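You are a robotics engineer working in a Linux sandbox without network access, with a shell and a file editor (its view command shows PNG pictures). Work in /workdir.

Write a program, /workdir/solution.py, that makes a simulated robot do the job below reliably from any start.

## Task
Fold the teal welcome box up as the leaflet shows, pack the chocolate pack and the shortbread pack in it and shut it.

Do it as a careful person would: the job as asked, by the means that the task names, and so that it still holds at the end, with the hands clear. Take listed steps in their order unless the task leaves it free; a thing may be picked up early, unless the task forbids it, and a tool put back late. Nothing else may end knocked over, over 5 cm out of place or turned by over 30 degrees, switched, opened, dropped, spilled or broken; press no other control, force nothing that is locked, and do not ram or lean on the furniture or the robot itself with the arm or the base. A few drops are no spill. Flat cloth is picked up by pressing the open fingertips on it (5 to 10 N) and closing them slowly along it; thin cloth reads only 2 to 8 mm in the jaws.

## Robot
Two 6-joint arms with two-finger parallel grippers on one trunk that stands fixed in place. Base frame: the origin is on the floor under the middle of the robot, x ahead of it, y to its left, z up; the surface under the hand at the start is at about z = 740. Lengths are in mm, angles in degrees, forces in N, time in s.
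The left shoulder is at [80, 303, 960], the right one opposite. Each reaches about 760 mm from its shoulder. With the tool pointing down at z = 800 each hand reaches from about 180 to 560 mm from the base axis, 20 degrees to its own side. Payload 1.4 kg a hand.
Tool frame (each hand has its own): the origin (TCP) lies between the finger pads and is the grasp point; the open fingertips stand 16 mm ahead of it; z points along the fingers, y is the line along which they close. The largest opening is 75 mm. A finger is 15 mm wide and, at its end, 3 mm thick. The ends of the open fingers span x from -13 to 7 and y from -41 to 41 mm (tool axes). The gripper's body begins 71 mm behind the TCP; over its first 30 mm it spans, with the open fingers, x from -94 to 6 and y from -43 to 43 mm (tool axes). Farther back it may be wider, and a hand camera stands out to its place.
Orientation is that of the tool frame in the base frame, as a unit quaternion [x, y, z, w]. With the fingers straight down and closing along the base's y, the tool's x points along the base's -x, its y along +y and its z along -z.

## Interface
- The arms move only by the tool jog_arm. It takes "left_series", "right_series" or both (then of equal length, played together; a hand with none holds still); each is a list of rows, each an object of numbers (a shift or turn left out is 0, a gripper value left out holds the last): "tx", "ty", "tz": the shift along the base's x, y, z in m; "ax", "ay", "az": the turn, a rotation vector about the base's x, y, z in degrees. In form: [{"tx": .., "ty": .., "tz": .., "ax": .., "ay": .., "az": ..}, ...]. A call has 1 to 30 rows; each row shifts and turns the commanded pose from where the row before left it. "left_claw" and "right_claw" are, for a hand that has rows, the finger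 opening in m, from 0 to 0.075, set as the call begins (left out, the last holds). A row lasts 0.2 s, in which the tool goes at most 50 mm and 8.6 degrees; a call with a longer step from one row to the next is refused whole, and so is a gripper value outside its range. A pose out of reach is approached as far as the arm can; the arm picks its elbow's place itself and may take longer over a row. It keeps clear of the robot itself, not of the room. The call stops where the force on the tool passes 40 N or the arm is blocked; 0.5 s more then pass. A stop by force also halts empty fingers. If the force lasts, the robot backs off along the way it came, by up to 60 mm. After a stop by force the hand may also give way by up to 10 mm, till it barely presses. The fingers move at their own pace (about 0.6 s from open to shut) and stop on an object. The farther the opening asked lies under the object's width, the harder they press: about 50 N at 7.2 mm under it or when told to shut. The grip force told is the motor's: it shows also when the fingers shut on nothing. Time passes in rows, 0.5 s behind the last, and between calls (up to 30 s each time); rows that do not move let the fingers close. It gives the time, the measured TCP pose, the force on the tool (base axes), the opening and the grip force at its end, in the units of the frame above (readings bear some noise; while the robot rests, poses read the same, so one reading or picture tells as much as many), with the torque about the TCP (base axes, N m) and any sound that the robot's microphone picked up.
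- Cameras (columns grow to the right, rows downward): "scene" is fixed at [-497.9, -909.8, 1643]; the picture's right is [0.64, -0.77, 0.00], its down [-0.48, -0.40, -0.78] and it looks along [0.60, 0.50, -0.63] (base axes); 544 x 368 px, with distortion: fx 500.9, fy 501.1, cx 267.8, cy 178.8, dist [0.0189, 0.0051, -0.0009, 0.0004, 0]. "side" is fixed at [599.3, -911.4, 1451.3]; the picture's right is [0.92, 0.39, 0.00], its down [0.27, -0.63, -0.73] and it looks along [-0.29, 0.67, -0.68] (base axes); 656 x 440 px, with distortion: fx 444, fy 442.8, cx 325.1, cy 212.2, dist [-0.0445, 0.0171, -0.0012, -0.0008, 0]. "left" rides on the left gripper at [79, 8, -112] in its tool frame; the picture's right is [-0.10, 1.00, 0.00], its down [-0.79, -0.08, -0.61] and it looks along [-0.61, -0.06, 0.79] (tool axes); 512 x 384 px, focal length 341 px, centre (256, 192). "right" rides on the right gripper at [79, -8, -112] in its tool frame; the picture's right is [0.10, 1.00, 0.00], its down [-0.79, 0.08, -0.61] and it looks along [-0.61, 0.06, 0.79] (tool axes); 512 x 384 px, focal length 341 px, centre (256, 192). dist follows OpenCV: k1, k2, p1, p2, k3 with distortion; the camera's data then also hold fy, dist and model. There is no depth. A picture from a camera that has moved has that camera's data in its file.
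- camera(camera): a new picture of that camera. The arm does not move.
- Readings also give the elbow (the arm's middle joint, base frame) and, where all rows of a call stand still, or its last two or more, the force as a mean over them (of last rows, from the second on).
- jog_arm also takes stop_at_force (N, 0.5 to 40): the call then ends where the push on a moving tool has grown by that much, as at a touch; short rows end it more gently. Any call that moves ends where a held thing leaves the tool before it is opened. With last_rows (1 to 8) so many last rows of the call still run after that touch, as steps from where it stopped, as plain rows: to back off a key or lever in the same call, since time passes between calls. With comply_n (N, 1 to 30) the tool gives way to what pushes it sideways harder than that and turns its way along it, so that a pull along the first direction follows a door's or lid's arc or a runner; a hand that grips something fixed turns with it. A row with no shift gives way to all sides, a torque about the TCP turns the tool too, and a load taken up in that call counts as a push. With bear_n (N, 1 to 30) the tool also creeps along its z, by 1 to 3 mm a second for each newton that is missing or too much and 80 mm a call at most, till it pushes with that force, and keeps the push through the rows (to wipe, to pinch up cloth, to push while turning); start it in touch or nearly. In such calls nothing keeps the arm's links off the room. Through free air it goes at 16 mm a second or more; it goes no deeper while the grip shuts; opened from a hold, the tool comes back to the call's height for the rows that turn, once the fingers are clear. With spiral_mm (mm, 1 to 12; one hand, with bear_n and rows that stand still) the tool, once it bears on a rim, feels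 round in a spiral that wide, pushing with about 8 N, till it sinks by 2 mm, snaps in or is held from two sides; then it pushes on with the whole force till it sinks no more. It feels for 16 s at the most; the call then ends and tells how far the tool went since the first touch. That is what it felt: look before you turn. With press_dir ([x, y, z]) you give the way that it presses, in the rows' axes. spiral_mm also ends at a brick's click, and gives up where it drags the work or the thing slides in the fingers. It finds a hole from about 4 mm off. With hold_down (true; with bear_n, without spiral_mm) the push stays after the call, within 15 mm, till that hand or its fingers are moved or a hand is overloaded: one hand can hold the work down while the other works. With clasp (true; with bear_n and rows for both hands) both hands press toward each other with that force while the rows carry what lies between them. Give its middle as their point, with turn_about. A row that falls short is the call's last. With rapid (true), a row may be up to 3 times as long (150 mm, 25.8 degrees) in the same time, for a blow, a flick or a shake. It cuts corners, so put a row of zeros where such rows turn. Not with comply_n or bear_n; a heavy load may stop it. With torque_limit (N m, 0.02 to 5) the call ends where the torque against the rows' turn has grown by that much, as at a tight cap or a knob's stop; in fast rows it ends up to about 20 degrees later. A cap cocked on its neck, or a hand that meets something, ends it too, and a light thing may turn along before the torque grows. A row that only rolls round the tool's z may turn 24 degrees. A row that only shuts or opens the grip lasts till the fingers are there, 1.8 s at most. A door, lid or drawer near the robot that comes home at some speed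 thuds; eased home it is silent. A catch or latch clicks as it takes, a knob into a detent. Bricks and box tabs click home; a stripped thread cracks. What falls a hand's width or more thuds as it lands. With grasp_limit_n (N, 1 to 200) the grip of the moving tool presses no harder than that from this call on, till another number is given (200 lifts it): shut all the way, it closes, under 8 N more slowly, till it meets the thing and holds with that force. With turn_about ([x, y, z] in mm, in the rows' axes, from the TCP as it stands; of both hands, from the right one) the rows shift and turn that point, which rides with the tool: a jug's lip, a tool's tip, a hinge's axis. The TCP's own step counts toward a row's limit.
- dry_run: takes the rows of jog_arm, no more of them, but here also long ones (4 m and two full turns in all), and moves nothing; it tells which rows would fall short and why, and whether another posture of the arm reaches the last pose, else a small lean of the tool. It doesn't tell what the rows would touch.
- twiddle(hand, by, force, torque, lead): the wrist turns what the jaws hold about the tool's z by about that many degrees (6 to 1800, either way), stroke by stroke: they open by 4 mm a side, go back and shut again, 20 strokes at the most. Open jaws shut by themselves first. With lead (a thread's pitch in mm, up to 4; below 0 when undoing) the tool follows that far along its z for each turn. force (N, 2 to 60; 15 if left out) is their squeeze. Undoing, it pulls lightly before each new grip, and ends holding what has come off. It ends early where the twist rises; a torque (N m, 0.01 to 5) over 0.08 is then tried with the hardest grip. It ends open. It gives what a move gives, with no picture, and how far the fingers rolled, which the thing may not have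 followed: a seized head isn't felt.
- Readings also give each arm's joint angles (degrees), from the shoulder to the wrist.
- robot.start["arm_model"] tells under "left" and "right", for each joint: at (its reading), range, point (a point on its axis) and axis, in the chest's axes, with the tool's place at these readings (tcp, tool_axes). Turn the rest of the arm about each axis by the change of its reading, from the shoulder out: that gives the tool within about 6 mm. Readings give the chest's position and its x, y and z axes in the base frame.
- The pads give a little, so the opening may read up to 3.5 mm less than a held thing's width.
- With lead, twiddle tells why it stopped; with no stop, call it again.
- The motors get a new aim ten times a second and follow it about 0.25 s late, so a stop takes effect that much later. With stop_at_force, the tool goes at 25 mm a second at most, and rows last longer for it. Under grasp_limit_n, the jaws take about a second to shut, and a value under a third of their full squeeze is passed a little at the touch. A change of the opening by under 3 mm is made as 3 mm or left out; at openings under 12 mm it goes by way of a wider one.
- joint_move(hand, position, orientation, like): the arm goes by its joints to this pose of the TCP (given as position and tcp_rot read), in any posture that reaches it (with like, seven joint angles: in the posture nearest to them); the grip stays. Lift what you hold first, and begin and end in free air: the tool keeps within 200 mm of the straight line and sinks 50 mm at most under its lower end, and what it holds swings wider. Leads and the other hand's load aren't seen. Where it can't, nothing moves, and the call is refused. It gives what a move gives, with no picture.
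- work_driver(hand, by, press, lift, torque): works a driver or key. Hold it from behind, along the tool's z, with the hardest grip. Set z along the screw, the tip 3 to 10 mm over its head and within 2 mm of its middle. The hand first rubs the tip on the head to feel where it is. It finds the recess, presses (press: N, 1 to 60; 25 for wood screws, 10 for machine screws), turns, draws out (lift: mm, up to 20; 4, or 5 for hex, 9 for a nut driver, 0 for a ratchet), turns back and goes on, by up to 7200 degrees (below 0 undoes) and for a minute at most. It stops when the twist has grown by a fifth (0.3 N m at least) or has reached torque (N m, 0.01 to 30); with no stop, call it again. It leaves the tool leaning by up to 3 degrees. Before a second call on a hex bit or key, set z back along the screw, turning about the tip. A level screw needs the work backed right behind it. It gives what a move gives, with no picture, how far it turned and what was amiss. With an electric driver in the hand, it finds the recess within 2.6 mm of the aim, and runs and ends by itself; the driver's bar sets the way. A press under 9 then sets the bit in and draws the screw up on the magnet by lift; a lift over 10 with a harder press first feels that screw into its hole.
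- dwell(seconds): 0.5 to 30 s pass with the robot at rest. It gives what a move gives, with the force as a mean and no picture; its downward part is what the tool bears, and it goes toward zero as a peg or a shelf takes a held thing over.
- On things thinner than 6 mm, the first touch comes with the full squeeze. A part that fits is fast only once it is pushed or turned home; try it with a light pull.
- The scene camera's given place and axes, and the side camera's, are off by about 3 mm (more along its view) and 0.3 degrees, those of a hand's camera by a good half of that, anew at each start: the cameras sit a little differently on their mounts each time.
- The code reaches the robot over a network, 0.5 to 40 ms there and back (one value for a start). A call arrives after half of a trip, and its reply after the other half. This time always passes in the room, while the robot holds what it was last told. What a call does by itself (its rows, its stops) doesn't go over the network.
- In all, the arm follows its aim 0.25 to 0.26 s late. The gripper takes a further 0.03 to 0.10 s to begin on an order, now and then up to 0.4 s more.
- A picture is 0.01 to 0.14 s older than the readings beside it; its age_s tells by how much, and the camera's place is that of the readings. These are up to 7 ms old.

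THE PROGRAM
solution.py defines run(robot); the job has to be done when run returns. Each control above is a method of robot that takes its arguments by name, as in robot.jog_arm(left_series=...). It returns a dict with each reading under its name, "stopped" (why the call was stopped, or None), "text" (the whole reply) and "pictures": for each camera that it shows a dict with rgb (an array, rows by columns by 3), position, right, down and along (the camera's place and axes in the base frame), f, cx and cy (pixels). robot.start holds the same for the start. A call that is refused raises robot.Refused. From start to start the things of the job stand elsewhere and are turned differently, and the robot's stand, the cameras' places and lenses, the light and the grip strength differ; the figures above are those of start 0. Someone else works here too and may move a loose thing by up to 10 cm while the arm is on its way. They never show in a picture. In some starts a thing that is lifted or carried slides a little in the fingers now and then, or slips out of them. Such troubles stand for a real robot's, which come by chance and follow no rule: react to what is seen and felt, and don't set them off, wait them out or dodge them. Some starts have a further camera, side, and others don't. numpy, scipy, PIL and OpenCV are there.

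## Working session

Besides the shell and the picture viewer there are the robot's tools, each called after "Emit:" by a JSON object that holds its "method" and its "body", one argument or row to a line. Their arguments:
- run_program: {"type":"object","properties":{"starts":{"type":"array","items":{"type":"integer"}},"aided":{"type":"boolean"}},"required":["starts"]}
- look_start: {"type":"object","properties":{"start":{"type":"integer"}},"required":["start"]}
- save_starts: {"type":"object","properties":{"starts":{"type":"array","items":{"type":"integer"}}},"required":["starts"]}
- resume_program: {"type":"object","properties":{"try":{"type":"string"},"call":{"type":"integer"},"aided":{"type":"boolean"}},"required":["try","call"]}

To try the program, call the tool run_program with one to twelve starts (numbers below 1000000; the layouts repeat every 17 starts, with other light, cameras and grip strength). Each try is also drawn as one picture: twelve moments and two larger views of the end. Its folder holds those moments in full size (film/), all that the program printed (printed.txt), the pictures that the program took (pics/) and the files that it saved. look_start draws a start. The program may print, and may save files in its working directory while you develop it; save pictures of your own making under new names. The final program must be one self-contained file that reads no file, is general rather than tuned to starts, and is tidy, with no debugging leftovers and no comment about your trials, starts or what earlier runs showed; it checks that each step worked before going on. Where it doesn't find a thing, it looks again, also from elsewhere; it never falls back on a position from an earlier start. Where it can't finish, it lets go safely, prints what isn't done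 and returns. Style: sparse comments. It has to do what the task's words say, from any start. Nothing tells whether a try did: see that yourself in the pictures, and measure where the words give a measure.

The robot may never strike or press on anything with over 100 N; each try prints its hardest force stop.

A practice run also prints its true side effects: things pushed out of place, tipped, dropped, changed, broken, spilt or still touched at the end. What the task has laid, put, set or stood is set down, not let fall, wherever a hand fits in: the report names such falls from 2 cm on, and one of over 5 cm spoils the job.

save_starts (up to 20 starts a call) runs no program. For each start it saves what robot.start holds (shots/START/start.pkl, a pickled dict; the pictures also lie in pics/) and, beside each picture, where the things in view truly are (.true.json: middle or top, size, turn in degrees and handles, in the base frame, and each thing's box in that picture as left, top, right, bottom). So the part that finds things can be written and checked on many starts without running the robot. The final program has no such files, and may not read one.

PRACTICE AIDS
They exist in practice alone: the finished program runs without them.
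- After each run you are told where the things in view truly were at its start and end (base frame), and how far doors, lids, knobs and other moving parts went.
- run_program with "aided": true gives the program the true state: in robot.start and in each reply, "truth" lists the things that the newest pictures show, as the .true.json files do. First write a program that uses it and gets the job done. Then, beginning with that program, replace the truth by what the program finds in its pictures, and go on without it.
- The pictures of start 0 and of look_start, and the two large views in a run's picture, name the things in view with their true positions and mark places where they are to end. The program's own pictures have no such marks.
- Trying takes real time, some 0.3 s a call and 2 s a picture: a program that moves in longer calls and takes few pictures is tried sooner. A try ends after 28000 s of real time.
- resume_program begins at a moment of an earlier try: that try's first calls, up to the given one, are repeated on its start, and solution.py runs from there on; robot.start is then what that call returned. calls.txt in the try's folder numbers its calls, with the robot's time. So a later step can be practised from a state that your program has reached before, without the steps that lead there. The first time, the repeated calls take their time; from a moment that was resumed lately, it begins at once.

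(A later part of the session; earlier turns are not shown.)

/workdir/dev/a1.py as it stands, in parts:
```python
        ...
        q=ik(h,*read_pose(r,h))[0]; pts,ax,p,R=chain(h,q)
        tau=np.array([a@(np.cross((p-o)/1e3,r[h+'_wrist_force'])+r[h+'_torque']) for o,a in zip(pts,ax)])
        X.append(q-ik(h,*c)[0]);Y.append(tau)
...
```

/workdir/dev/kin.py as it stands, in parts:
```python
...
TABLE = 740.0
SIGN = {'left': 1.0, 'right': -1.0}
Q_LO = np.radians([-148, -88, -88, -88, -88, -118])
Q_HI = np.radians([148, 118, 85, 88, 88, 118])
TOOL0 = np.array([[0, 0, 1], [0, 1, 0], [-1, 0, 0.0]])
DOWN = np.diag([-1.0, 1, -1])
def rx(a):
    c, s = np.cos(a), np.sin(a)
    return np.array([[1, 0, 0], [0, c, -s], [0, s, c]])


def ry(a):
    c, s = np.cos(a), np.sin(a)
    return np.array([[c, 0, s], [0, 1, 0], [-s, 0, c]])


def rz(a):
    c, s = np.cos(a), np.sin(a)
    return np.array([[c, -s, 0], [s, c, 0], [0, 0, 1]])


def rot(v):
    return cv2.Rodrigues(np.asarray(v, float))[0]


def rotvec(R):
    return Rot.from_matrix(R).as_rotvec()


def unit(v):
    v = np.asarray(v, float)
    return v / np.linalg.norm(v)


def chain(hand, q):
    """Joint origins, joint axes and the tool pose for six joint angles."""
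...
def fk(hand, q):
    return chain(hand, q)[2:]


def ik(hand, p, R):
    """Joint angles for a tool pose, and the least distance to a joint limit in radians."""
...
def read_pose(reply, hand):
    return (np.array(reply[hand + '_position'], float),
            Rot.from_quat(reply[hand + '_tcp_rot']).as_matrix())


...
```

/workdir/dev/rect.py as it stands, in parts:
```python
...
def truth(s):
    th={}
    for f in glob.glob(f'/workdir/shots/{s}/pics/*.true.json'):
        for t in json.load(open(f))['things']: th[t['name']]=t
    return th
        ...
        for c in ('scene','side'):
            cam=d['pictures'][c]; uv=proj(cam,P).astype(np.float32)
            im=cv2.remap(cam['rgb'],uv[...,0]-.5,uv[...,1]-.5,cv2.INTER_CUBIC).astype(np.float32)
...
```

View /tmp/a.png

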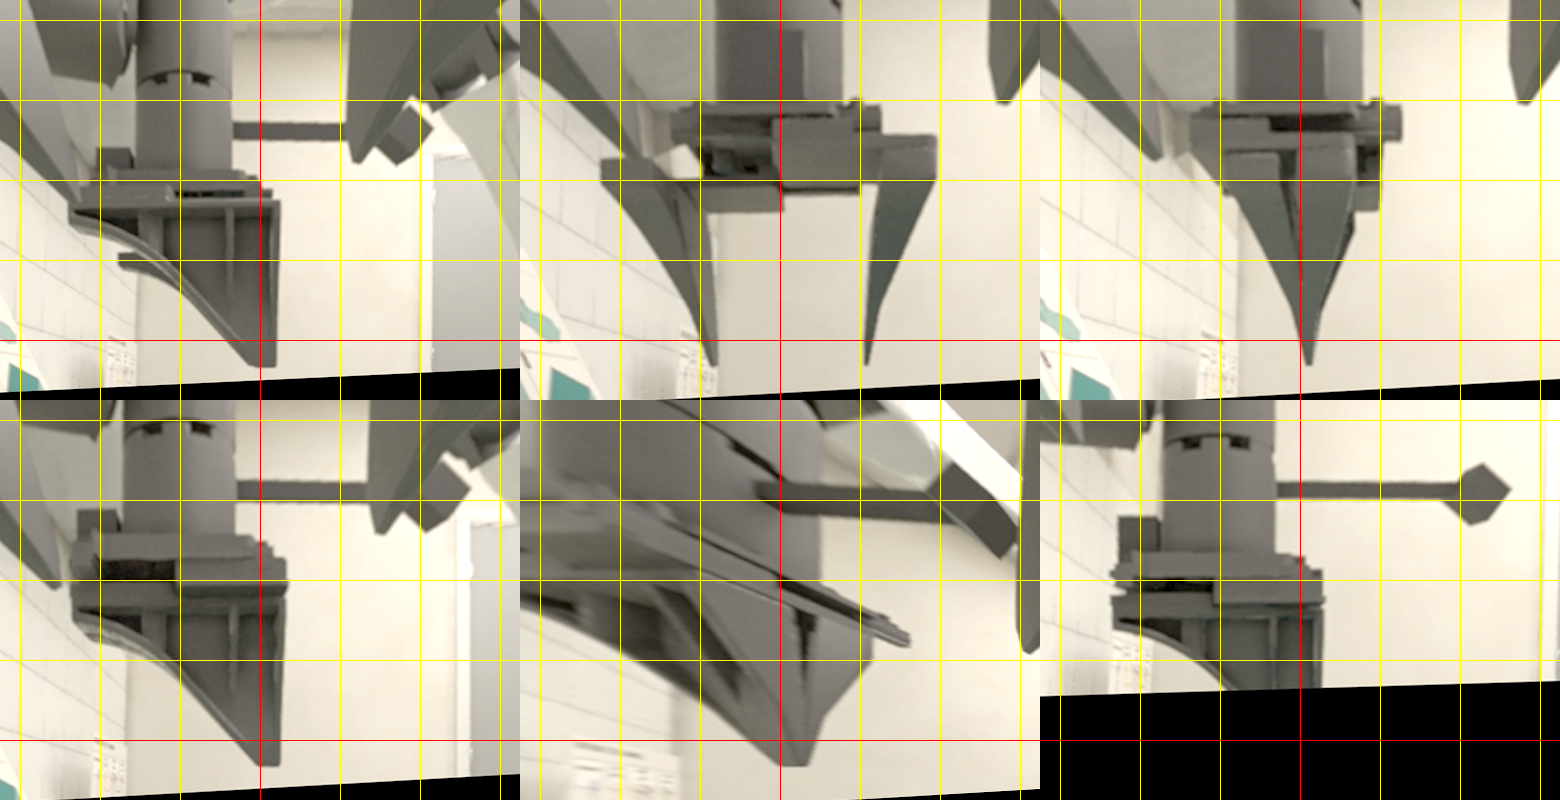

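```bash
cd /workdir/dev && cat > arm.py <<'EOF'
from kin import *

# ---------------------------------------------------------------- arms

RAD = np.pi / 180
# Calibration: joint zeros, base shift, base tilt, sag, backlash, link lengths, camera shift and turn.
CAL_MEAN = np.r_[np.zeros(11), np.array([0.05, 0, 0.5, 0.5]) * RAD, np.full(6, -0.1 * RAD), np.zeros(10)]
CAL_SD = np.r_[np.array([2, 1.5, 1.5, 3.5, 3.5, 3.5]) * RAD, 10, 10, 10, 0.5 * RAD, 0.5 * RAD,
               np.array([0.12, 0.12, 0.6, 0.6]) * RAD, np.full(6, 0.08 * RAD), 1.5, 1.5, 1.5, 1.5,
               1.2, 1.2, 1.2, np.full(3, 0.2 * RAD)]
STIFF = np.array([80, 80, 80, 10, 10, 10.0])
LAG = np.array([0.48, 1.7, 0.85, 1.15, 1.2, 0.72]) * RAD
SAG = np.array([0, -0.1, 0.8, -0.15, 0, 0]) * RAD


def gravity(hand, q):
    o, axes, _, R = chain(hand, q)
    centres = np.array([(o[1] + o[2]) / 2, (o[2] + o[3]) / 2, (o[3] + o[4]) / 2,
                        o[4] + 20 * R[:, 2], o[4] + 75 * R[:, 2]])
    weight = np.array([14.4, 9.6, 4.6, 3.9, 6.9]) / 1000
    lever = [weight[max(j - 1, 0):] @ (centres[max(j - 1, 0):] - o[j]) for j in range(6)]
    return np.array([a[1] * m[0] - a[0] * m[1] for a, m in zip(axes, lever)])


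def jacobian(hand, q):
    o, axes, p, _ = chain(hand, q)
    return np.vstack([np.cross(axes, p - o).T, axes.T])


def real_fk(hand, q, cal, way=0.0, load=None):
    """The true tool pose at the motor readings q, the joints having last moved in the sense of way."""
    load = gravity(hand, q) if load is None else load
    q = q + cal[:6] + cal[15:21] * way
    q[1:5] += cal[11:15] * load[1:5]
    R = rx(cal[9]) @ ry(cal[10]) @ rz(q[0])
    p = np.array([60, 300 * SIGN[hand], 960]) + cal[6:9] + 20 * R[:, 0]
    R = R @ ry(q[1])
    p = p + (264 + cal[21]) * R[:, 2]
    R = R @ ry(q[2])
    p = p + R @ [245 + cal[22], 0, 60]
    R = R @ ry(q[3])
    p = p + (74 + cal[23]) * R[:, 0]
    R = R @ rz(q[4]) @ rx(q[5])
    return p + R @ [166.3 + cal[24], 0, -44], R @ TOOL0


def finger_points(width, side):
    """Convex pieces of one finger, in the tool frame."""
    levels = [(16, -5, 3), (0, -20, 6.5), (-40, -57, 20), (-58, -94, 27), (-72, -94, 27)]
    rings = [[(x, side * (width / 2 + y), z) for x in (6.5, x0) for y in (0, thick)] for z, x0, thick in levels]
    return [np.array(a + b, float) for a, b in zip(rings, rings[1:])]


def cuboid(lo, hi):
    return np.array([(x, y, z) for x in (lo[0], hi[0]) for y in (lo[1], hi[1]) for z in (lo[2], hi[2])], float)


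def hand_pieces(width):
    half = max(45, width / 2 + 27)
    return finger_points(width, 1) + finger_points(width, -1) + [
        cuboid((-94, -half, -101), (7, half, -60)), cuboid((-80, -32, -200), (-13, 32, -101)),
        cuboid((-15, -14, -131), (75, 14, -117)), cuboid((72, -24, -142), (106, 24, -106))]


class Arm:
    def __init__(self, hand, start):
        self.hand = hand
        self.cal = CAL_MEAN.copy()
        self.lag, self.sag = LAG.copy(), SAG.copy()
        self.cmd = read_pose(start, hand)
        self.synced = True
        self.read(start)
        self.aim, self.push = self.q.copy(), np.zeros(6)
        p, R = self.cmd
        cam = start['pictures'][hand]
        self.mount = (R.T @ (cam['position'] - p), R.T @ camera_axes(cam))

    def read(self, reply):
        self.q = ik(self.hand, *read_pose(reply, self.hand))[0]
        self.width = reply[self.hand + '_width']
        self.force = np.array(reply[self.hand + '_wrist_force'])
        self.way = np.clip((ik(self.hand, *self.cmd)[0] + self.sag - self.q) / (0.3 * self.lag), -1, 1)

    def pose(self):
        return real_fk(self.hand, self.q, self.cal, self.way)

    def camera(self, cal):
        p, R = real_fk(self.hand, self.q, cal, self.way)
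        return p + R @ (self.mount[0] + cal[25:28]), R @ rot(cal[28:31]) @ self.mount[1]

    def solve(self, p, R):
        """Motor angles that bring the true tool to this pose, and their margin."""
        pn, Rn = np.array(p, float), R
        for _ in range(4):
            q = ik(self.hand, pn, Rn)[0]
            pt, Rt = real_fk(self.hand, q, self.cal)
            pn, Rn = pn + p - pt, R @ Rt.T @ Rn
        return ik(self.hand, pn, Rn)

    def command(self, q, force=None):
        """The command that leads the joints to q against their friction, with a push of the tool on top."""
        self.push = np.clip(self.push + (q - self.aim) / (0.08 * RAD), -1, 1)
        self.aim = q
        out = q + self.lag * self.push - self.sag
        if force is not None:
            out = out + jacobian(self.hand, q)[:3].T @ force / 1000 / STIFF
        return np.clip(out, Q_LO + 0.02, Q_HI - 0.02)

    def row(self, q):
        p, R = fk(self.hand, q)
        step = np.r_[(p - self.cmd[0]) / 1000, np.degrees(rotvec(R @ self.cmd[1].T))]
        self.cmd = (p, R)
        return step


def camera_axes(cam):
    return Rot.from_matrix(np.c_[cam['right'], cam['down'], cam['along']]).as_matrix()


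def between(a, b, t):
    return a[0] + (np.asarray(b[0], float) - a[0]) * t, rot(rotvec(b[1] @ a[1].T) * t) @ a[1]


def line(a, b, step=25.0, turn=5.0):
    """Poses from a (left out) to b, at most step mm and turn degrees apart."""
    n = max(np.linalg.norm(np.subtract(b[0], a[0])) / step, np.linalg.norm(rotvec(b[1] @ a[1].T)) / RAD / turn, 1)
    n = int(np.ceil(n))
    return [between(a, b, (k + 1) / n) for k in range(n)]


class Rig:
    """Both arms, moved by true tool poses."""

    def __init__(self, robot):
        self.robot = robot
        self.arms = {h: Arm(h, robot.start) for h in SIGN}
        self.heard = ''

    def take(self, reply):
        for arm in self.arms.values():
            if arm.hand + '_position' in reply:
                arm.read(reply)
        self.heard += ' '.join(s for s in reply['text'].split('\n') if 'sound' in s or 'heard' in s)
        return reply

    def sync(self, arm):
        p, R = fk(arm.hand, arm.q)
        arm.cmd, arm.synced = (p, R), True
        arm.aim, arm.push = arm.q.copy(), np.zeros(6)
        self.take(self.robot.joint_move(hand=arm.hand, position=p.tolist(),
                                        orientation=Rot.from_matrix(R).as_quat().tolist()))

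    def play(self, commands, claws=None, rest=1, **options):
        """Send joint commands, a list for each hand; those of two hands are played together."""
        n = max(len(c) for c in commands.values())
        steps = {h: [] for h in commands}
        for k in range(n):
            new = {h: self.arms[h].row(c[min(k, len(c) - 1)]) for h, c in commands.items()}
            parts = int(np.ceil(max(max(np.linalg.norm(s[:3]) / 0.048, np.linalg.norm(s[3:]) / 8.4, 1e-9)
                                    for s in new.values())))
            for h, s in new.items():
                steps[h] += [s / parts] * parts
        for h in steps:
            steps[h] += [np.zeros(6)] * rest
        for k in range(0, len(next(iter(steps.values()))), 30):
            args = {h + '_series': [dict(zip(('tx', 'ty', 'tz', 'ax', 'ay', 'az'), map(float, s))) for s in rows[k:k + 30]]
                    for h, rows in steps.items()}
            args.update({h + '_claw': w / 1000 for h, w in (claws or {}).items()})
            reply = self.take(self.robot.jog_arm(**args, **options))
            if reply['stopped'] or 'out of reach' in reply['text']:
                for h in commands:
                    self.arms[h].synced = False
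                return False
        return True

    def follow(self, paths, claws=None, force=None, rest=1, **options):
        """Lead the hands through true poses, one each row."""
        commands = {}
        for h, path in paths.items():
            arm = self.arms[h]
            if not arm.synced:
                self.sync(arm)
            commands[h] = [arm.command(arm.solve(*pose)[0], (force or {}).get(h)) for pose in path]
        return self.play(commands, claws, rest, **options)

    def target(self, hand):
        arm = self.arms[hand]
        return real_fk(hand, arm.aim if arm.synced else arm.q, arm.cal)

    def go(self, hand, p, R, step=25.0, turn=5.0, claw=None, force=None, rest=1, **options):
        return self.follow({hand: line(self.target(hand), (p, R), step, turn)}, None if claw is None else {hand: claw},
                           {hand: force}, rest, **options)

    def grip(self, hand, width, rows=3, **options):
        return self.play({hand: [ik(hand, *self.arms[hand].cmd)[0]]}, {hand: width}, rows - 1, **options)

    def settle(self, hand, p, R, within=1.0, tries=4):
        """Bring a free hand to the pose by its readings, joint by joint."""
        arm = self.arms[hand]
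        goal = arm.solve(p, R)[0]
        reach = np.linalg.norm(jacobian(hand, goal)[:3], axis=0).clip(100)
        for _ in range(tries):
            if np.linalg.norm(arm.pose()[0] - p) < within:
                break
            error = goal - arm.cal[15:21] * arm.way - arm.q
            now = ik(hand, *arm.cmd)[0]
            held = (now + arm.sag - arm.q) * np.sign(error)
            moves = np.abs(error) * reach > 0.4 * within
            nudge = np.where(held > 0.5 * arm.lag, now + error, goal - arm.sag + 0.85 * arm.lag * np.sign(error))
            arm.aim, arm.push = goal, np.where(moves, np.sign(error), arm.push)
            self.play({hand: [np.where(moves, nudge, now)]})
        return np.linalg.norm(arm.pose()[0] - p)
EOF
cat > box.py <<'EOF'
from arm import *

# ---------------------------------------------------------------- the box

HALF = 1.35
FLOOR = TABLE + HALF


def mirrored(points):
    return [(-x, y) for x, y in points][::-1]


def make_panels():
    """Name: parent, a point of the crease, the crease's axis, outline on the flat blank (x right, y to the lid)."""
    def both(half):
        return half + mirrored(half)
    panels = {
        'base': (None, None, None, both([(91.5, -81.5), (91.5, 81.5)])),
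        'front': ('base', (0, -81.5), (-1, 0), both([(92, -130.7), (92, -81.5)])),
        'top': ('front', (0, -130.7), (-1, 0), both([(88.5, -137.4), (88.5, -130.7)])),
        'inner': ('top', (0, -137.4), (-1, 0),
                  both([(34, -185.5), (35, -188.6), (66, -188.6), (67, -185.5), (86, -185.5), (88.5, -137.4)])),
        'back': ('base', (0, 81.5), (1, 0), both([(91, 81.5), (91, 130.6)])),
        'lid': ('back', (0, 130.6), (1, 0), both([(87.2, 130.6), (87.2, 283.7)])),
        'flap': ('lid', (0, 283.7), (1, 0), both([(82.3, 283.7), (71, 324.5)]))}
    halves = {
        'side': ('base', (91.5, 0), (0, -1), [(91.5, -78.3), (140.7, -78.3), (140.7, 78.3), (91.5, 78.3)]),
        'front ear': ('side', (0, -78.3), (-1, 0), [(95, -139), (129, -139), (138.7, -118.2), (138.7, -78.3), (95, -78.3)]),
        'back ear': ('side', (0, 78.3), (1, 0), [(95, 78.3), (138.7, 78.3), (138.7, 114), (129, 135), (95, 135)]),
        'wing': ('lid', (87.2, 0), (0, -1),
                 [(87.2, 137.3), (99.6, 141), (110.2, 152), (120.4, 168), (128, 182), (128, 262), (87.2, 277.3)])}
    for sign, mark in ((1, '+'), (-1, '-')):
        for name, (parent, at, axis, outline) in halves.items():
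            panels[name + mark] = (parent + mark if parent == 'side' else parent, (sign * at[0], at[1]),
                                   (axis[0], sign * axis[1]), outline if sign > 0 else mirrored(outline))
    return panels


PANELS = make_panels()
NAMES = list(PANELS)
CREASES = NAMES[1:]
OUTLINES = [np.array([(x, y, 0.0) for x, y in PANELS[n][3]]) for n in NAMES]
MOVED_BY = np.zeros((len(NAMES), len(CREASES)), bool)
for _k, _name in enumerate(CREASES):
    MOVED_BY[_k + 1] = MOVED_BY[NAMES.index(PANELS[_name][0])]
    MOVED_BY[_k + 1, _k] = True


def panel_frames(place, angles):
    """Rotation and shift of each panel from the flat blank to the room; place is x, y and yaw."""
    Rs, ts = [rz(place[2])], [np.array([place[0], place[1], FLOOR])]
    for name, angle in zip(CREASES, angles):
        parent, at, axis, _ = PANELS[name]
        k, at = NAMES.index(parent), np.array([*at, 0.0])
        turn = rot(np.array([*axis, 0.0]) * angle)
        Rs.append(Rs[k] @ turn)
        ts.append(ts[k] + Rs[k] @ (at - turn @ at))
    return np.array(Rs), np.array(ts)


def edge_samples(step=5.0):
    """Points on the panels' edges: panel, point, outward normal, and the crease that the edge lies on or -1."""
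    out = []
    for k, outline in enumerate(OUTLINES):
        for a, b in zip(outline, np.roll(outline, -1, 0)):
            length = np.linalg.norm(b - a)
            along = (b - a) / length
            normal = np.array([along[1], -along[0], 0])
            crease = -1
            for c, name in enumerate(CREASES):
                parent, at, axis, _ = PANELS[name]
                on_line = all(abs((e[0] - at[0]) * axis[1] - (e[1] - at[1]) * axis[0]) < 0.01 for e in (a, b))
                if on_line and NAMES[k] in (name, parent):
                    crease = c
            if length > 11:
                out += [(k, a + along * t, normal, crease) for t in np.linspace(3, length - 3, int(length / step))]
    return [np.array(column) for column in zip(*out)]


EDGE_PANEL, EDGE_POINT, EDGE_NORMAL, EDGE_CREASE = edge_samples()
BLANK = np.full((560, 320), -1, np.int16)
for _k, _outline in enumerate(OUTLINES):
    cv2.fillPoly(BLANK, [np.int32(np.round((_outline[:, :2] + [160, 210]) * 16))], _k, shift=4)


def first_hit(origin, rays, Rs, ts, skip=None):
    """Along rays from one point: the multiple of the ray at which it first meets a panel, and that panel."""
    best, which = np.full(len(rays), np.inf), np.full(len(rays), -1)
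    for k in range(len(NAMES)):
        o, d = (origin - ts[k]) @ Rs[k], rays @ Rs[k]
        s = -o[2] / np.where(np.abs(d[:, 2]) < 1e-9, 1e-9, d[:, 2])
        cell = np.clip(np.round(o[:2] + s[:, None] * d[:, :2] + [160, 210]), 0, [319, 559]).astype(int)
        hit = (s > 0) & (s < best) & (BLANK[cell[:, 1], cell[:, 0]] == k)
        if skip is not None:
            hit &= skip != k
        best[hit], which[hit] = s[hit], k
    return best, which
EOF
cat > see.py <<'EOF'
from box import *

# ---------------------------------------------------------------- pictures


class View:
    """A picture with its camera."""

    def __init__(self, picture, C=None, R=None):
        self.C = np.array(picture['position'], float) if C is None else C
        self.R = camera_axes(picture) if R is None else R
        self.focal = np.array([picture['f'], picture.get('fy', picture['f'])])
        self.centre = np.array([picture['cx'], picture['cy']])
        self.dist = np.array(picture.get('dist', np.zeros(5)), float)
        self.rgb = cv2.GaussianBlur(picture['rgb'].astype(np.float32), (0, 0), 0.7)
        self.size = np.array(self.rgb.shape[1::-1])
        red, green = self.rgb[..., 0], self.rgb[..., 1]
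        self.teal = (green - red) / (green + red + 6)
        self.hidden = np.zeros(red.shape, np.uint8)

    def project(self, points):
        d = (points - self.C) @ self.R
        depth = d[..., 2]
        xy = d[..., :2] / np.maximum(depth, 1.0)[..., None]
        if self.dist.any():
            k1, k2, p1, p2, _ = self.dist
            x, y = xy[..., 0], xy[..., 1]
            r = np.minimum(x * x + y * y, 1.5)
            k = 1 + k1 * r + k2 * r * r
            xy = np.stack([x * k + 2 * p1 * x * y + p2 * (r + 2 * x * x),
                           y * k + p1 * (r + 2 * y * y) + 2 * p2 * x * y], -1)
        return xy * self.focal + self.centre, depth

    def rays(self, uv):
        xy = (np.asarray(uv, float) - self.centre) / self.focal
        if self.dist.any():
            xy = cv2.undistortPoints(xy.reshape(-1, 1, 2), np.eye(3), self.dist).reshape(xy.shape)
        return np.concatenate([xy, np.ones(xy.shape[:-1] + (1,))], -1) @ self.R.T

    def on_plane(self, uv, z):
        rays = self.rays(uv)
        return self.C + rays * (z - self.C[2]) / np.minimum(rays[..., 2:], -1e-3)

    def inside(self, uv, depth, border=3):
        return (depth > 20) & (uv > border).all(-1) & (uv < self.size - border).all(-1)

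    def fill(self, image, points, value=1, offset=0, hull=False):
        """Paint a polygon or a convex body, cut off before the camera."""
        depth = (points - self.C) @ self.R[:, 2] - 15
        n = len(points)
        pairs = [(i, j) for i in range(n) for j in range(n) if i != j] if hull and depth.min() < 0 else \
            [(i, (i + 1) % n) for i in range(n)]
        kept = []
        for i, j in pairs:
            if depth[i] > 0:
                kept.append(points[i])
            if depth[i] * depth[j] < 0:
                kept.append(points[i] + (points[j] - points[i]) * depth[i] / (depth[i] - depth[j]))
        if len(kept) > 2:
            uv = np.int32(np.clip(self.project(np.array(kept))[0] + offset - 0.5, -3e4, 3e4) * 8)
            cv2.fillPoly(image, [cv2.convexHull(uv) if hull else uv], value, shift=3)

    def hide_arms(self, arms, own=None):
        self.hidden[:] = 0
        for hand, arm in arms.items():
            mask = np.zeros_like(self.hidden)
            p, R = arm.pose()
            pieces = hand_pieces(arm.width)
            for piece in pieces[:-3] if hand == own else pieces:
                self.fill(mask, piece @ R.T + p, hull=True)
            if hand != own:
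                joints = chain(hand, arm.q)[0]
                ball = cuboid([-42] * 3, [42] * 3)
                for a, b in zip(joints[:4], joints[1:5]):
                    self.fill(mask, np.vstack([a + ball, b + ball]), hull=True)
            self.hidden |= cv2.dilate(mask, np.ones((9, 9), np.uint8))
        if own is None:
            self.fill(self.hidden, PLATFORM, hull=True)


PLATFORM = cuboid((-130, -420, 850), (125, 420, 900))


def sample(image, uv):
    flat = (uv.reshape(-1, uv.shape[-2], 2) - 0.5).astype(np.float32)
    out = cv2.remap(image, flat[..., 0], flat[..., 1], cv2.INTER_LINEAR, borderMode=cv2.BORDER_REPLICATE)
    return out.reshape(uv.shape[:-1] + image.shape[2:])


def silhouette(view, Rs, ts, pad=0):
    image = np.zeros(tuple(view.size[::-1] + 2 * pad), np.uint8)
    for outline, R, t in zip(OUTLINES, Rs, ts):
        view.fill(image, outline @ R.T + t, offset=pad)
    return image


def teal_level(view):
    strong = view.teal[(view.teal > 0.2) & (view.hidden == 0)]
    return 0.5 * np.median(strong) if len(strong) > 200 else 0.18


def turn_camera_onto_box(view, place, angles, pad=72):
    """Turn a poorly known camera so that the model covers the teal in its picture."""
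    Rs, ts = panel_frames(place, angles)
    votes = np.where(view.hidden > 0, 0, np.where(view.teal > teal_level(view), 1, -1)).astype(np.float32)
    votes = cv2.resize(votes, None, fx=0.25, fy=0.25, interpolation=cv2.INTER_AREA)
    start, best = view.R, (-np.inf, view.R)
    for roll in np.arange(-9, 10, 3) * RAD:
        view.R = start @ rz(roll)
        model = cv2.resize(np.float32(silhouette(view, Rs, ts, pad)), None, fx=0.25, fy=0.25, interpolation=cv2.INTER_AREA)
        score = cv2.matchTemplate(model, votes, cv2.TM_CCORR)
        score -= 0.03 * ((np.indices(score.shape) - pad // 4) ** 2).sum(0)
        _, value, _, at = cv2.minMaxLoc(score)
        if value > best[0]:
            shift = (np.array(at) * 4 - pad) / view.focal
            best = (value, view.R @ ry(shift[0]) @ rx(-shift[1]))
    view.R = best[1]


def visible_edges(view, place, angles):
    """The model's edge points that the camera should see, and how they shift with the unknowns."""
    Rs, ts = panel_frames(place, angles)
    use = (EDGE_CREASE < 0) | (np.abs(angles[EDGE_CREASE]) > 0.5)
    panel, crease = EDGE_PANEL[use], EDGE_CREASE[use]
    point = np.einsum('nij,nj->ni', Rs[panel], EDGE_POINT[use]) + ts[panel]
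    normal, face = np.einsum('nij,nj->ni', Rs[panel], EDGE_NORMAL[use]), Rs[panel][:, :, 2]
    ray = point - view.C
    out = np.cross(ray, np.cross(face, normal))
    out /= np.linalg.norm(out, axis=1)[:, None] + 1e-9
    out *= np.sign((out * normal).sum(1))[:, None]
    lean = (out * face).sum(1)
    point = point + HALF * np.where((crease < 0)[:, None], np.sign(lean)[:, None] * face, out)
    uv, depth = view.project(point)
    keep = view.inside(uv, depth, 5) & (np.abs(lean) < 0.985)
    panel, crease, point, out, uv, depth = (a[keep] for a in (panel, crease, point, out, uv, depth))
    ray = point - view.C
    span = np.linalg.norm(ray, axis=1)
    pixel = (depth / view.focal[0])[:, None]
    clear = first_hit(view.C, ray - out * (HALF + 2 * pixel), Rs, ts, panel)[0] > 1 - 3 / span
    clear &= first_hit(view.C, ray, Rs, ts, panel)[0] > 1 - 6 / span
    behind = np.minimum(first_hit(view.C, ray + out * 1.5 * pixel, Rs, ts)[0],
                        first_hit(view.C, ray + out * 5 * pixel, Rs, ts)[0])
    outer = np.isinf(behind)
    keep = clear & (outer | ((behind - 1) * span > 8))
    panel, point, out, uv, outer = (a[keep] for a in (panel, point, out, uv, outer))
    slope = np.stack([view.project(point + 0.1 * e)[0] - uv for e in np.eye(3)], -1) * 10
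    along = np.einsum('nij,nj->ni', slope, np.cross(point - view.C, out))
    tangent = np.einsum('nij,nj->ni', slope, np.cross(out, point - view.C))
    n = np.c_[tangent[:, 1], -tangent[:, 0]]
    n /= np.linalg.norm(n, axis=1)[:, None] + 1e-9
    n *= np.sign((np.einsum('nij,nj->ni', slope, out) * n).sum(1))[:, None]
    g = np.einsum('ni,nij->nj', n, slope)
    J = np.zeros((len(uv), 9 + len(CREASES)))
    J[:, :3], J[:, 3:6] = -g, -np.cross(point - view.C, g)
    J[:, 6:8], J[:, 8] = g[:, :2], np.cross(point - ts[0], g)[:, 2]
    for c, name in enumerate(CREASES):
        _, at, axis, _ = PANELS[name]
        arm = point - Rs[c + 1] @ [*at, 0] - ts[c + 1]
        J[:, 9 + c] = MOVED_BY[panel, c] * (np.cross(arm, g) @ (Rs[c + 1] @ [*axis, 0]))
    return uv, n, outer, J, panel


def find_edges(view, uv, n, outer, reach):
    """Offset along n to the picture's edge near each point, and whether there is one."""
    far = int(np.ceil(reach.max())) + 4
    s = np.arange(-far, far + 0.1, 0.5)
    spots = uv[:, None] + n[:, None] * s[:, None]
    red, teal = sample(view.rgb[..., 0], spots), sample(view.teal, spots)
    bad = (sample(view.hidden, spots) > 0) | ~view.inside(spots, 100, 1)
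    s, level = s[6:-6], teal_level(view)
    step = red[:, 7:-5] - red[:, 5:-7]
    valid = (teal[:, :-12] > level) & (teal[:, 12:] < 0.8 * level) & ~bad[:, :-12] & ~bad[:, 12:]
    score = np.where(valid & (np.abs(s) <= reach[:, None]), step / (red[:, 6:-6] + 10), 0)
    score *= 1 - 0.4 * np.minimum(np.abs(s) / reach[:, None], 1)
    k = score.argmax(1)
    weight = np.maximum(step, 0) ** 2 * (np.abs(np.arange(len(s)) - k[:, None]) <= 4)
    return (weight * s).sum(1) / (weight.sum(1) + 1e-9), outer & (score.max(1) > 0.08)


class Belief:
    """Joint Gaussian estimate of both arms' calibration, the fixed cameras, the box's place and its creases."""
    SLOT = {'left': slice(0, 31), 'right': slice(31, 62), 'scene': slice(62, 68), 'side': slice(68, 74)}
    BOX = slice(74, 77 + len(CREASES))

    def __init__(self, arms):
        self.arms = arms
        fixed = np.r_[3, 3, 3, np.full(3, 0.3 * RAD)]
        self.x = np.r_[CAL_MEAN, CAL_MEAN, np.zeros(15 + len(CREASES))]
        self.P = np.diag(np.r_[CAL_SD, CAL_SD, fixed, fixed, 10, 10, 0.05, np.full(len(CREASES), 1e-3)] ** 2)

    @property
    def place(self):
        return self.x[74:77]

    @property
    def angles(self):
        return self.x[77:]

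    def angle(self, name):
        return self.angles[CREASES.index(name)] / RAD

    def loosen(self, mm=0.0, turn=0.0):
        self.P[[74, 75, 76], [74, 75, 76]] += np.array([mm, mm, turn * RAD]) ** 2

    def expect(self, name, degrees, spread):
        k = 77 + CREASES.index(name)
        self.x[k], self.P[k], self.P[:, k] = degrees * RAD, 0, 0
        self.P[k, k] = (spread * RAD) ** 2

    def camera(self, name, picture, values):
        if name in self.arms:
            return self.arms[name].camera(values)
        return picture['position'] + values[:3], rot(values[3:]) @ camera_axes(picture)

    def view(self, name, picture):
        view = View(picture, *self.camera(name, picture, self.x[self.SLOT[name]]))
        view.hide_arms(self.arms, name if name in self.arms else None)
        return view

    def update(self, name, picture):
        """Fit the model to a picture. Returns the view and the share of the expected edges that was found."""
        slot, view = self.SLOT[name], self.view(name, picture)
        C0, R0, box0 = view.C, view.R, self.x[self.BOX].copy()
        A = np.zeros((6 + len(box0), len(self.x)))
        A[6:, self.BOX] = np.eye(len(box0))
        for k in range(slot.start, slot.stop):
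            values = self.x[slot].copy()
            values[k - slot.start] += 1e-4
            C, R = self.camera(name, picture, values)
            A[:6, k] = np.r_[C - C0, rotvec(R @ R0.T)] * 1e4
        S = A @ self.P @ A.T
        vague = np.sqrt(np.trace(S[3:6, 3:6]))
        if name in self.arms:
            S[:6, :6] += np.diag(np.r_[np.full(3, 0.6 + 150 * vague ** 2), np.full(3, 0.12 * RAD + 0.3 * vague ** 2)] ** 2)
        else:
            S[:6, :6] += np.diag(np.r_[np.full(3, 0.2), np.full(3, 0.02 * RAD)] ** 2)
        y = np.zeros(len(S))
        if vague > 1.5 * RAD:
            turn_camera_onto_box(view, box0[:3], box0[3:])
            y[3:6] = rotvec(view.R @ R0.T)
        prior, share, after = np.linalg.inv(S), 0.0, S
        for limit in (22, 16, 11, 7, 5, 3, 2.5):
            view.C, view.R = C0 + y[:3], rot(y[3:6]) @ R0
            uv, n, outer, J, _ = visible_edges(view, box0[:3] + y[6:9], box0[3:] + y[9:])
            if len(uv) < 10:
                return view, 0.0
            reach = np.clip(3.5 * np.sqrt(((J @ S) * J).sum(1)), 2.5, limit)
            offset, found = find_edges(view, uv, n, outer, reach)
            move = np.zeros(len(y))
            for _ in range(3):
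                weight = found / (1 + ((offset - J @ move) / (0.25 * reach)) ** 2) / (0.6 + 0.1 * reach) ** 2
                after = np.linalg.inv(J.T @ (J * weight[:, None]) + prior)
                move = after @ (J.T @ (weight * offset) - prior @ y)
            y += move
            shown = outer & (sample(view.hidden, (uv + 4 * n)[:, None])[:, 0] == 0)
            good = found & (np.abs(offset - J @ move) < 1.2)
            share = good.sum() / max(shown.sum(), 20)
        view.C, view.R = C0 + y[:3], rot(y[3:6]) @ R0
        view.marks = (uv, good, outer, y @ prior @ y)
        if share > 0.5:
            K = self.P @ A.T @ prior
            self.x += K @ y
            self.P -= K @ (S - after) @ K.T
            self.P = (self.P + self.P.T) / 2
            for hand, arm in self.arms.items():
                arm.cal = self.x[self.SLOT[hand]].copy()
        return view, share


GRID_ORIGIN, GRID_STEP, GRID_SHAPE = np.array([-100.0, -900.0]), 4.0, (300, 420)


def table_grid(z=TABLE):
    cells = np.indices(GRID_SHAPE).transpose(1, 2, 0) * GRID_STEP + GRID_ORIGIN
    return np.concatenate([cells, np.full(GRID_SHAPE + (1,), z)], -1)


def find_blank(views):
    """Place of the flat blank from pictures of the table, and the share of it that shows teal."""
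    votes = np.zeros(GRID_SHAPE, np.float32)
    for view in views:
        uv, depth = view.project(table_grid())
        seen = view.inside(uv, depth) & (sample(view.hidden, uv) == 0)
        votes += seen * np.where(sample(view.teal, uv) > teal_level(view), 1, -1)
    votes = np.pad(np.clip(votes, -1, 1), 90)
    best = (-np.inf, None, 1)
    for yaw in np.arange(0, 360, 3) * RAD:
        model = np.zeros((181, 181), np.float32)
        for outline in OUTLINES:
            cv2.fillPoly(model, [np.int32(((outline @ rz(yaw).T)[:, 1::-1] / GRID_STEP + 90) * 8)], 1, shift=3)
        area = model.sum()
        model -= 0.5 * (cv2.dilate(model, np.ones((9, 9), np.uint8)) - model)
        _, value, _, at = cv2.minMaxLoc(cv2.matchTemplate(votes, model, cv2.TM_CCORR))
        if value > best[0]:
            best = (value, np.r_[GRID_ORIGIN + GRID_STEP * np.array(at[::-1]), yaw], area)
    return best[1], best[0] / best[2]
EOF
sed -i '/along = np.einsum/d' see.py
cat > t1.py <<'EOF'
from see import *
import pickle,time
from rect import truth
np.set_printoptions(precision=1,suppress=True,linewidth=170)
def draw(v,pic):
    im=pic['rgb'].copy(); im[v.hidden>0]=im[v.hidden>0]//2+[60,0,60]
    if hasattr(v,'marks'):
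        for u,g,o in zip(*v.marks[:3]): cv2.circle(im,tuple(np.int32(u)),1,(255,255,0) if g else (255,0,0) if o else (0,0,255),-1)
    return im
if __name__=='__main__':
  vis=[]
  for s in range(17):
    d=pickle.load(open(f'/workdir/shots/{s}/start.pkl','rb')); t=time.time()
    arms={h:Arm(h,d) for h in SIGN}; B=Belief(arms)
    pl,sc=find_blank([B.view('scene',d['pictures']['scene'])]); B.place[:]=pl
    v,sh=B.update('scene',d['pictures']['scene']); b=truth(s)['teal welcome box']
    print(s,round(sc,2),round(sh,2),B.place[:2]-b['centre'][:2],round((B.place[2]/RAD-b['yaw']+180)%360-180,1),round(v.marks[3],1),round(time.time()-t,1))
    vis.append(draw(v,d['pictures']['scene']))
  L=pickle.load(open('/workdir/runs/003_start10/log.pkl','rb')); d=L[0][3]
  arms={h:Arm(h,d) for h in SIGN}; B=Belief(arms); B.place[:]=find_blank([B.view('scene',d['pictures']['scene'])])[0]; B.update('scene',d['pictures']['scene'])
  n=0
  for k,h,c,r in L[1:]:
    if k=='go': arms[h].cmd=c; [a.read(r) for a in arms.values() if a.hand+'_position' in r]; continue
    n+=1
    if (n-1)%36<6 or (n-1)%36>17: continue
    p0=arms[h].pose()[0]; t=time.time()
    v,sh=B.update(h,r['pictures'][h]); print(h,round(sh,2),round(v.marks[3],1),arms[h].pose()[0]-p0,B.place[:2],round(B.place[2]/RAD,1),round(time.time()-t,2)); vis.append(draw(v,r['pictures'][h]))
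  W=np.vstack([np.hstack([cv2.resize(vis[k],(512,384)) for k in ks]) for ks in ((0,1,3),(17,19,30))]); cv2.imwrite('/tmp/a.png',W[...,::-1])
EOF
python3 t1.py
```

```text
0 0.81 0.95 [3.8 6.4] -0.4 0.5 0.3
1 0.97 1.02 [ 7.  -7.1] 0.5 0.7 0.3
2 0.98 1.01 [-1.5 -0.6] -0.2 1.0 0.3
3 0.54 0.84 [ 7.1 -0.5] 0.5 0.8 0.3
4 0.84 0.99 [-0.5 -9.8] -0.7 1.1 0.3
5 0.82 1.0 [0.5 3.5] -0.4 2.9 0.3
6 1.02 1.0 [1.9 2.7] -0.1 0.3 0.3
7 0.43 0.98 [2.2 4.1] 0.5 0.4 0.3
8 0.94 0.97 [-4.8 -2.1] 0.3 2.0 0.3
9 0.96 0.97 [7.  4.4] -0.1 0.2 0.3
10 0.94 1.01 [3.2 3. ] -0.3 0.3 0.3
11 0.89 0.96 [2.1 1.9] -0.3 0.4 0.3
12 0.71 1.01 [0.5 8.2] 0.3 2.0 0.3
13 0.98 1.02 [-1.6  0.5] -0.2 0.5 0.3
14 1.02 1.0 [0.8 3.6] 0.1 0.3 0.3
15 1.01 0.99 [-4.4 -2. ] -0.3 0.7 0.3
16 0.95 1.0 [-3.  -1.2] 0.0 0.3 0.3
left 1.0 4.6 [-3.4 16.2  4.4] [354.6 -39.2] 176.8 0.05
left 0.98 5.2 [ 1.7  0.4 -4.4] [353.1 -39.4] 176.9 0.05
left 1.0 2.5 [-1.5  3.5 -0.5] [351.8 -39.3] 177.0 0.04
left 0.98 0.4 [ 0.6 -0.1  0.8] [351.8 -39.3] 177.0 0.04
left 0.96 1.6 [0.4 0.3 0.1] [351.7 -39.2] 177.0 0.05
left 1.04 1.6 [-0.3  0.3 -0.4] [351.7 -39.3] 177.0 0.05
left 1.03 2.5 [ 0.2  0.4 -0.2] [351.7 -39.4] 177.0 0.04
left 1.01 3.5 [0.4 1.  0. ] [351.8 -39.4] 177.0 0.05
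left 1.0 1.6 [-0.6  0.2 -0.4] [351.9 -39.5] 177.0 0.04
left 0.9 1.5 [ 0.2 -0.  -0.5] [351.7 -39.5] 177.0 0.04
left 1.25 1.5 [ 0.3  0.1 -0.1] [351.6 -39.5] 177.0 0.04
left 0.97 1.5 [ 0.2 -0.1  0.1] [351.6 -39.5] 177.0 0.04
right 0.99 1.2 [ 4.3 -5.2 -0. ] [351.5 -39.8] 177.0 0.06
right 0.96 0.1 [-0.5 -0.3  0.6] [351.5 -39.8] 177.0 0.04
right 1.01 0.8 [-0.9  2.9  2.7] [351.2 -39.8] 177.0 0.05
right 1.0 0.8 [ 1.1 -0.   0.2] [351.2 -39.8] 177.0 0.04
right 1.03 1.7 [0.8 0.7 0.2] [351.1 -39.9] 177.0 0.04
right 0.99 2.1 [-1.   0.1  0.1] [351.2 -40. ] 177.0 0.04
right 1.02 1.6 [ 0.1 -0.2 -0.9] [351. -40.] 177.0 0.04
right 1.01 0.7 [-0.3  0.2 -0. ] [351. -40.] 177.0 0.04
right 1.05 0.8 [-0.1 -0.1 -0.3] [351. -40.] 177.0 0.04
right 1.02 0.7 [-0.3 -0.5  0.1] [351.1 -40. ] 177.0 0.04
right 1.02 0.9 [ 0.1  0.4 -0.1] [351.1 -40. ] 177.0 0.04
right 1.01 3.0 [0.2 0.9 0.7] [351.1 -40.1] 177.0 0.04
```

```bash
cd /workdir/dev && python3 - <<'EOF'
s=open('arm.py').read()
s=s.replace('''        self.push = np.clip(self.push + (q - self.aim) / (0.08 * RAD), -1, 1)
        self.aim = q
        out = q + self.lag * self.push - self.sag
        if force is not None:
            out = out + jacobian(self.hand, q)[:3].T @ force / 1000 / STIFF
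        return np.clip(out, Q_LO + 0.02, Q_HI - 0.02)''','''        strain = np.zeros(6) if force is None else jacobian(self.hand, q)[:3].T @ force / 1000 / STIFF
        self.push = np.clip(self.push + (q + strain - self.aim - self.strain) / (0.08 * RAD), -1, 1)
        self.aim, self.strain = q, strain
        return np.clip(q + strain + self.lag * self.push - self.sag, Q_LO + 0.02, Q_HI - 0.02)''')
s=s.replace("self.aim, self.push = self.q.copy(), np.zeros(6)","self.aim, self.push, self.strain = self.q.copy(), np.zeros(6), np.zeros(6)")
s=s.replace("arm.aim, arm.push = arm.q.copy(), np.zeros(6)","arm.aim, arm.push, arm.strain = arm.q.copy(), np.zeros(6), np.zeros(6)")
s=s.replace('''            commands[h] = [arm.command(arm.solve(*pose)[0], (force or {}).get(h)) for pose in path]''','''            commands[h] = [arm.command(arm.solve(*pose[:2])[0], pose[2] if len(pose) > 2 else (force or {}).get(h))
                           for pose in path]''')
open('arm.py','w').write(s)
EOF
cat > build.sh <<'EOF'
#!/bin/bash
# usage: build.sh files...
cd /workdir/dev
cat kin.py arm.py box.py see.py "$@" | grep -vE '^from (kin|arm|box|see|job|plan|folds) import \*' > ../solution.py
python3 -m py_compile ../solution.py && rm -rf ../__pycache__
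EOF
chmod +x build.sh
cat > harness.py <<'EOF'


import pickle as _pk, copy as _cp, os as _os
np.set_printoptions(precision=1, suppress=True, linewidth=200)
_LOG = open('log.txt', 'w')
def log(*a):
    print(*a, file=_LOG, flush=True)
class Spy:
    def __init__(self, robot, n=0):
        self._r, self.n, self.start, self.Refused = robot, n, robot.start, robot.Refused
        self.truth, self.trace, self.job, self.t = {}, [], None, 0
        self.note(robot.start)
    def note(self, r):
        for t in r.get('truth') or []:
            self.truth[t['name'].replace('teal welcome ', '')] = t
    def __getattr__(self, name):
        f = getattr(self._r, name)
        def call(**k):
            r = f(**k); self.n += 1; self.note(r); self.t = r.get('time', self.t)
            extra = [l for l in r['text'].split('\n') if not l.startswith(('time', 'left_', 'right_', 'chest', 'right joints', 'left joints', 'taken'))]
            if extra: log('   !', self.n, name, ' | '.join(extra)[:260])
            self.trace.append((self.n, name, k, {a: b for a, b in r.items() if a != 'pictures'}, {h: (a.cmd, a.push.copy(), a.synced) for h, a in self.job.arms.items()} if self.job else None))
            return r
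        return call
    SHORT = {'right side': 'side+', 'left side': 'side-', 'right front ear': 'front ear+', 'left front ear': 'front ear-', 'right back ear': 'back ear+', 'left back ear': 'back ear-', 'front wall': 'front', 'wall top': 'top', 'inner wall': 'inner', 'back wall': 'back', 'lid': 'lid', 'lid flap': 'flap', 'right lid wing': 'wing+', 'left lid wing': 'wing-'}
    def angles(self):
        return {s: self.truth['box ' + n]['now'] for n, s in self.SHORT.items() if 'box ' + n in self.truth}
    def tell(self):
        b = self.truth.get('box')
        if not b: return ''
        return f"T {b['centre'][0]:.0f},{b['centre'][1]:.0f},{b['centre'][2]:.0f} y{b['yaw']:.0f} t{b['tilt']} " + ' '.join(f"{k.replace('ront ','').replace('ack ','')}={v:.0f}" for k, v in self.angles().items() if abs(v) > .9)
def save(job, tag):
    d = {'arms': {h: dict(a.__dict__) for h, a in job.arms.items()}, 'x': job.belief.x, 'P': job.belief.P, 'n': job.robot.n, 'truth': job.robot.truth,
         'job': {k: v for k, v in job.__dict__.items() if k not in ('arms', 'belief', 'robot')}}
    _pk.dump(d, open(f'ck_{tag}.pkl', 'wb')); log('== checkpoint', tag, 'call', job.robot.n, 't', job.robot.t)
def load(cls, robot, path):
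    d = _pk.load(open(path, 'rb')); job = cls.__new__(cls); job.__dict__.update(d['job'])
    job.robot = Spy(robot, d['n']); job.robot.truth = {**d['truth'], **job.robot.truth}; job.robot.job = job; job.arms = {}
    for h, a in d['arms'].items():
        job.arms[h] = Arm.__new__(Arm); job.arms[h].__dict__.update(a)
    job.belief = Belief(job.arms); job.belief.x, job.belief.P = d['x'], d['P']
    return job
def finish(job):
    _pk.dump(job.robot.trace, open('trace.pkl', 'wb'))
EOF
cat > x0.py <<'EOF'
class Job(Rig):
    def __init__(self, robot):
        super().__init__(robot)
        self.belief = Belief(self.arms)
    def look(self, name, update=True):
        pic = self.robot.camera(camera=name)['pictures'][name]
        _pk.dump((name, pic, {h: dict(a.__dict__) for h, a in self.arms.items()}, self.belief.x.copy(), self.belief.P.astype(np.float64), dict(self.robot.truth)), open(f'v{self.robot.n:03d}.pkl', 'wb'))
        if update:
            v, share = self.belief.update(name, pic)
            log('look', self.robot.n, name, round(share, 2), self.belief.place[:2], round(self.belief.place[2] / RAD, 1))
    def W(self, p):
        pl = self.belief.place
        return rz(pl[2]) @ np.array(p, float) + [pl[0], pl[1], TABLE]
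    def D(self, v):
        return rz(self.belief.place[2]) @ np.array(v, float)
    def B(self, p):
        pl = self.belief.place
        return rz(pl[2]).T @ (p - [pl[0], pl[1], TABLE])
    def calibrate(self, hand):
        s = SIGN[hand]
        for tgt, yaw, tx, ty, h in [((0, -110), -40, 0, 10, 190), ((0, 60), -10, 0, 15, 190), ((-90, -100), 10, 15, 0, 130), ((-80, 100), -70, -15, 10, 130), ((90, -100), -110, 0, 20, 130), ((60, 120), -30, 20, 0, 120)]:
            R = rz(s * yaw * RAD) @ rx(s * tx * RAD) @ ry(-ty * RAD * -1) @ DOWN
            v = R @ unit([-.42, 0, .9]); C = self.W([*tgt, 0]) - v * (h + 95) / -v[2]
            p = C - R @ [79, 0, -112]
            q, m = self.arms[hand].solve(p, R)
            if m < .08 or p[0] < 240: log('skip', hand, tgt, np.degrees(q), p); continue
            self.go(hand, p, R, 40, 7, rest=2); self.look(hand)
def frame(z, y):
    z = unit(z); y = unit(y - z * (z @ y)); return np.c_[np.cross(y, z), y, z]
EOF
cat > x1.py <<'EOF'
def run(robot):
    robot = Spy(robot); J = Job(robot); robot.job = J; B = J.belief
    pic = robot.start['pictures']['scene']
    B.place[:] = find_blank([B.view('scene', pic)])[0]; B.update('scene', pic)
    J.go('right', [280, -420, 980], DOWN, 40)
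    J.calibrate('left'); J.go('left', [300, 330, 950], DOWN, 40)
    J.calibrate('right'); J.go('right', [300, -330, 950], DOWN, 40)
    J.look('scene'); J.look('side')
    save(J, 'cal')
    L, Rr = J.arms['left'], J.arms['right']
    # holder
    R = rz(-.5) @ DOWN; p = J.W([55, -60, 2.7 + 16])
    J.go('left', p + [0, 0, 60], R, 35, claw=0); log('settle', J.settle('left', p + [0, 0, 60], R))
    J.go('left', p + [0, 0, 5], R, 10); log(J.B(L.pose()[0]), L.force)
    for f in (2, 4, 6, 8):
        J.go('left', p, R, 10, force=np.array([0, 0, -f])); log('hold', f, J.B(L.pose()[0]), L.force)
    # lifter at side-
    out = J.D([-1, 0, 0]); up = np.array([0, 0, 1.])
    R = frame(-up - .18 * out, out * (1 if True else -1))
    tipv = np.array([0, 37.5, 16])
    def pose(r, z): return J.W([-91.5 - r, 20, z]) - R @ tipv, R
    log(np.degrees(Rr.solve(*pose(52, 0))[0]))
    def tip(): p, R = Rr.pose(); return J.B(p + R @ tipv)
    J.go('right', *pose(53, 60), 35); J.go('right', *pose(53, 10), 15); log('settle', J.settle('right', *pose(53, 10), .7), tip())
    J.look('right'); log('settle', J.settle('right', *pose(53, 6), .7), tip())
    J.go('right', *pose(53, 0), 3, force=-2 * up); log('down', tip(), Rr.force)
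    save(J, 'down'); J.look('right', False)
    J.go('right', *pose(49, 0), 3, force=-1 * up - 2.5 * out); log('in', tip(), Rr.force, robot.tell())
    for a in (3, 8, 15, 25, 35, 45, 55, 65):
        c, s = np.cos(a * RAD), np.sin(a * RAD)
        J.go('right', *pose(49 * c, 49 * s), 5, force=-2.5 * (c * out + s * up) * (1 if a < 50 else .3)); log(a, tip(), Rr.force, robot.tell())
        if a in (15, 45): J.look('right', False); J.look('side', False)
    for r in (0, -10, -20, -30, -38):
        J.go('right', *pose(r, 30), 6); log('push', r, tip(), Rr.force, robot.tell())
        J.go('right', *pose(42, 30), 10); log('  back', tip(), robot.tell())
    robot.dwell(seconds=20); log(robot.tell())
    J.go('right', *pose(42, 100), 20); J.look('right', False); J.look('side', False); J.look('scene', False); log(robot.tell())
    save(J, 'end'); finish(J)
EOF
./build.sh harness.py x0.py x1.py
```

```text
(no output)
```

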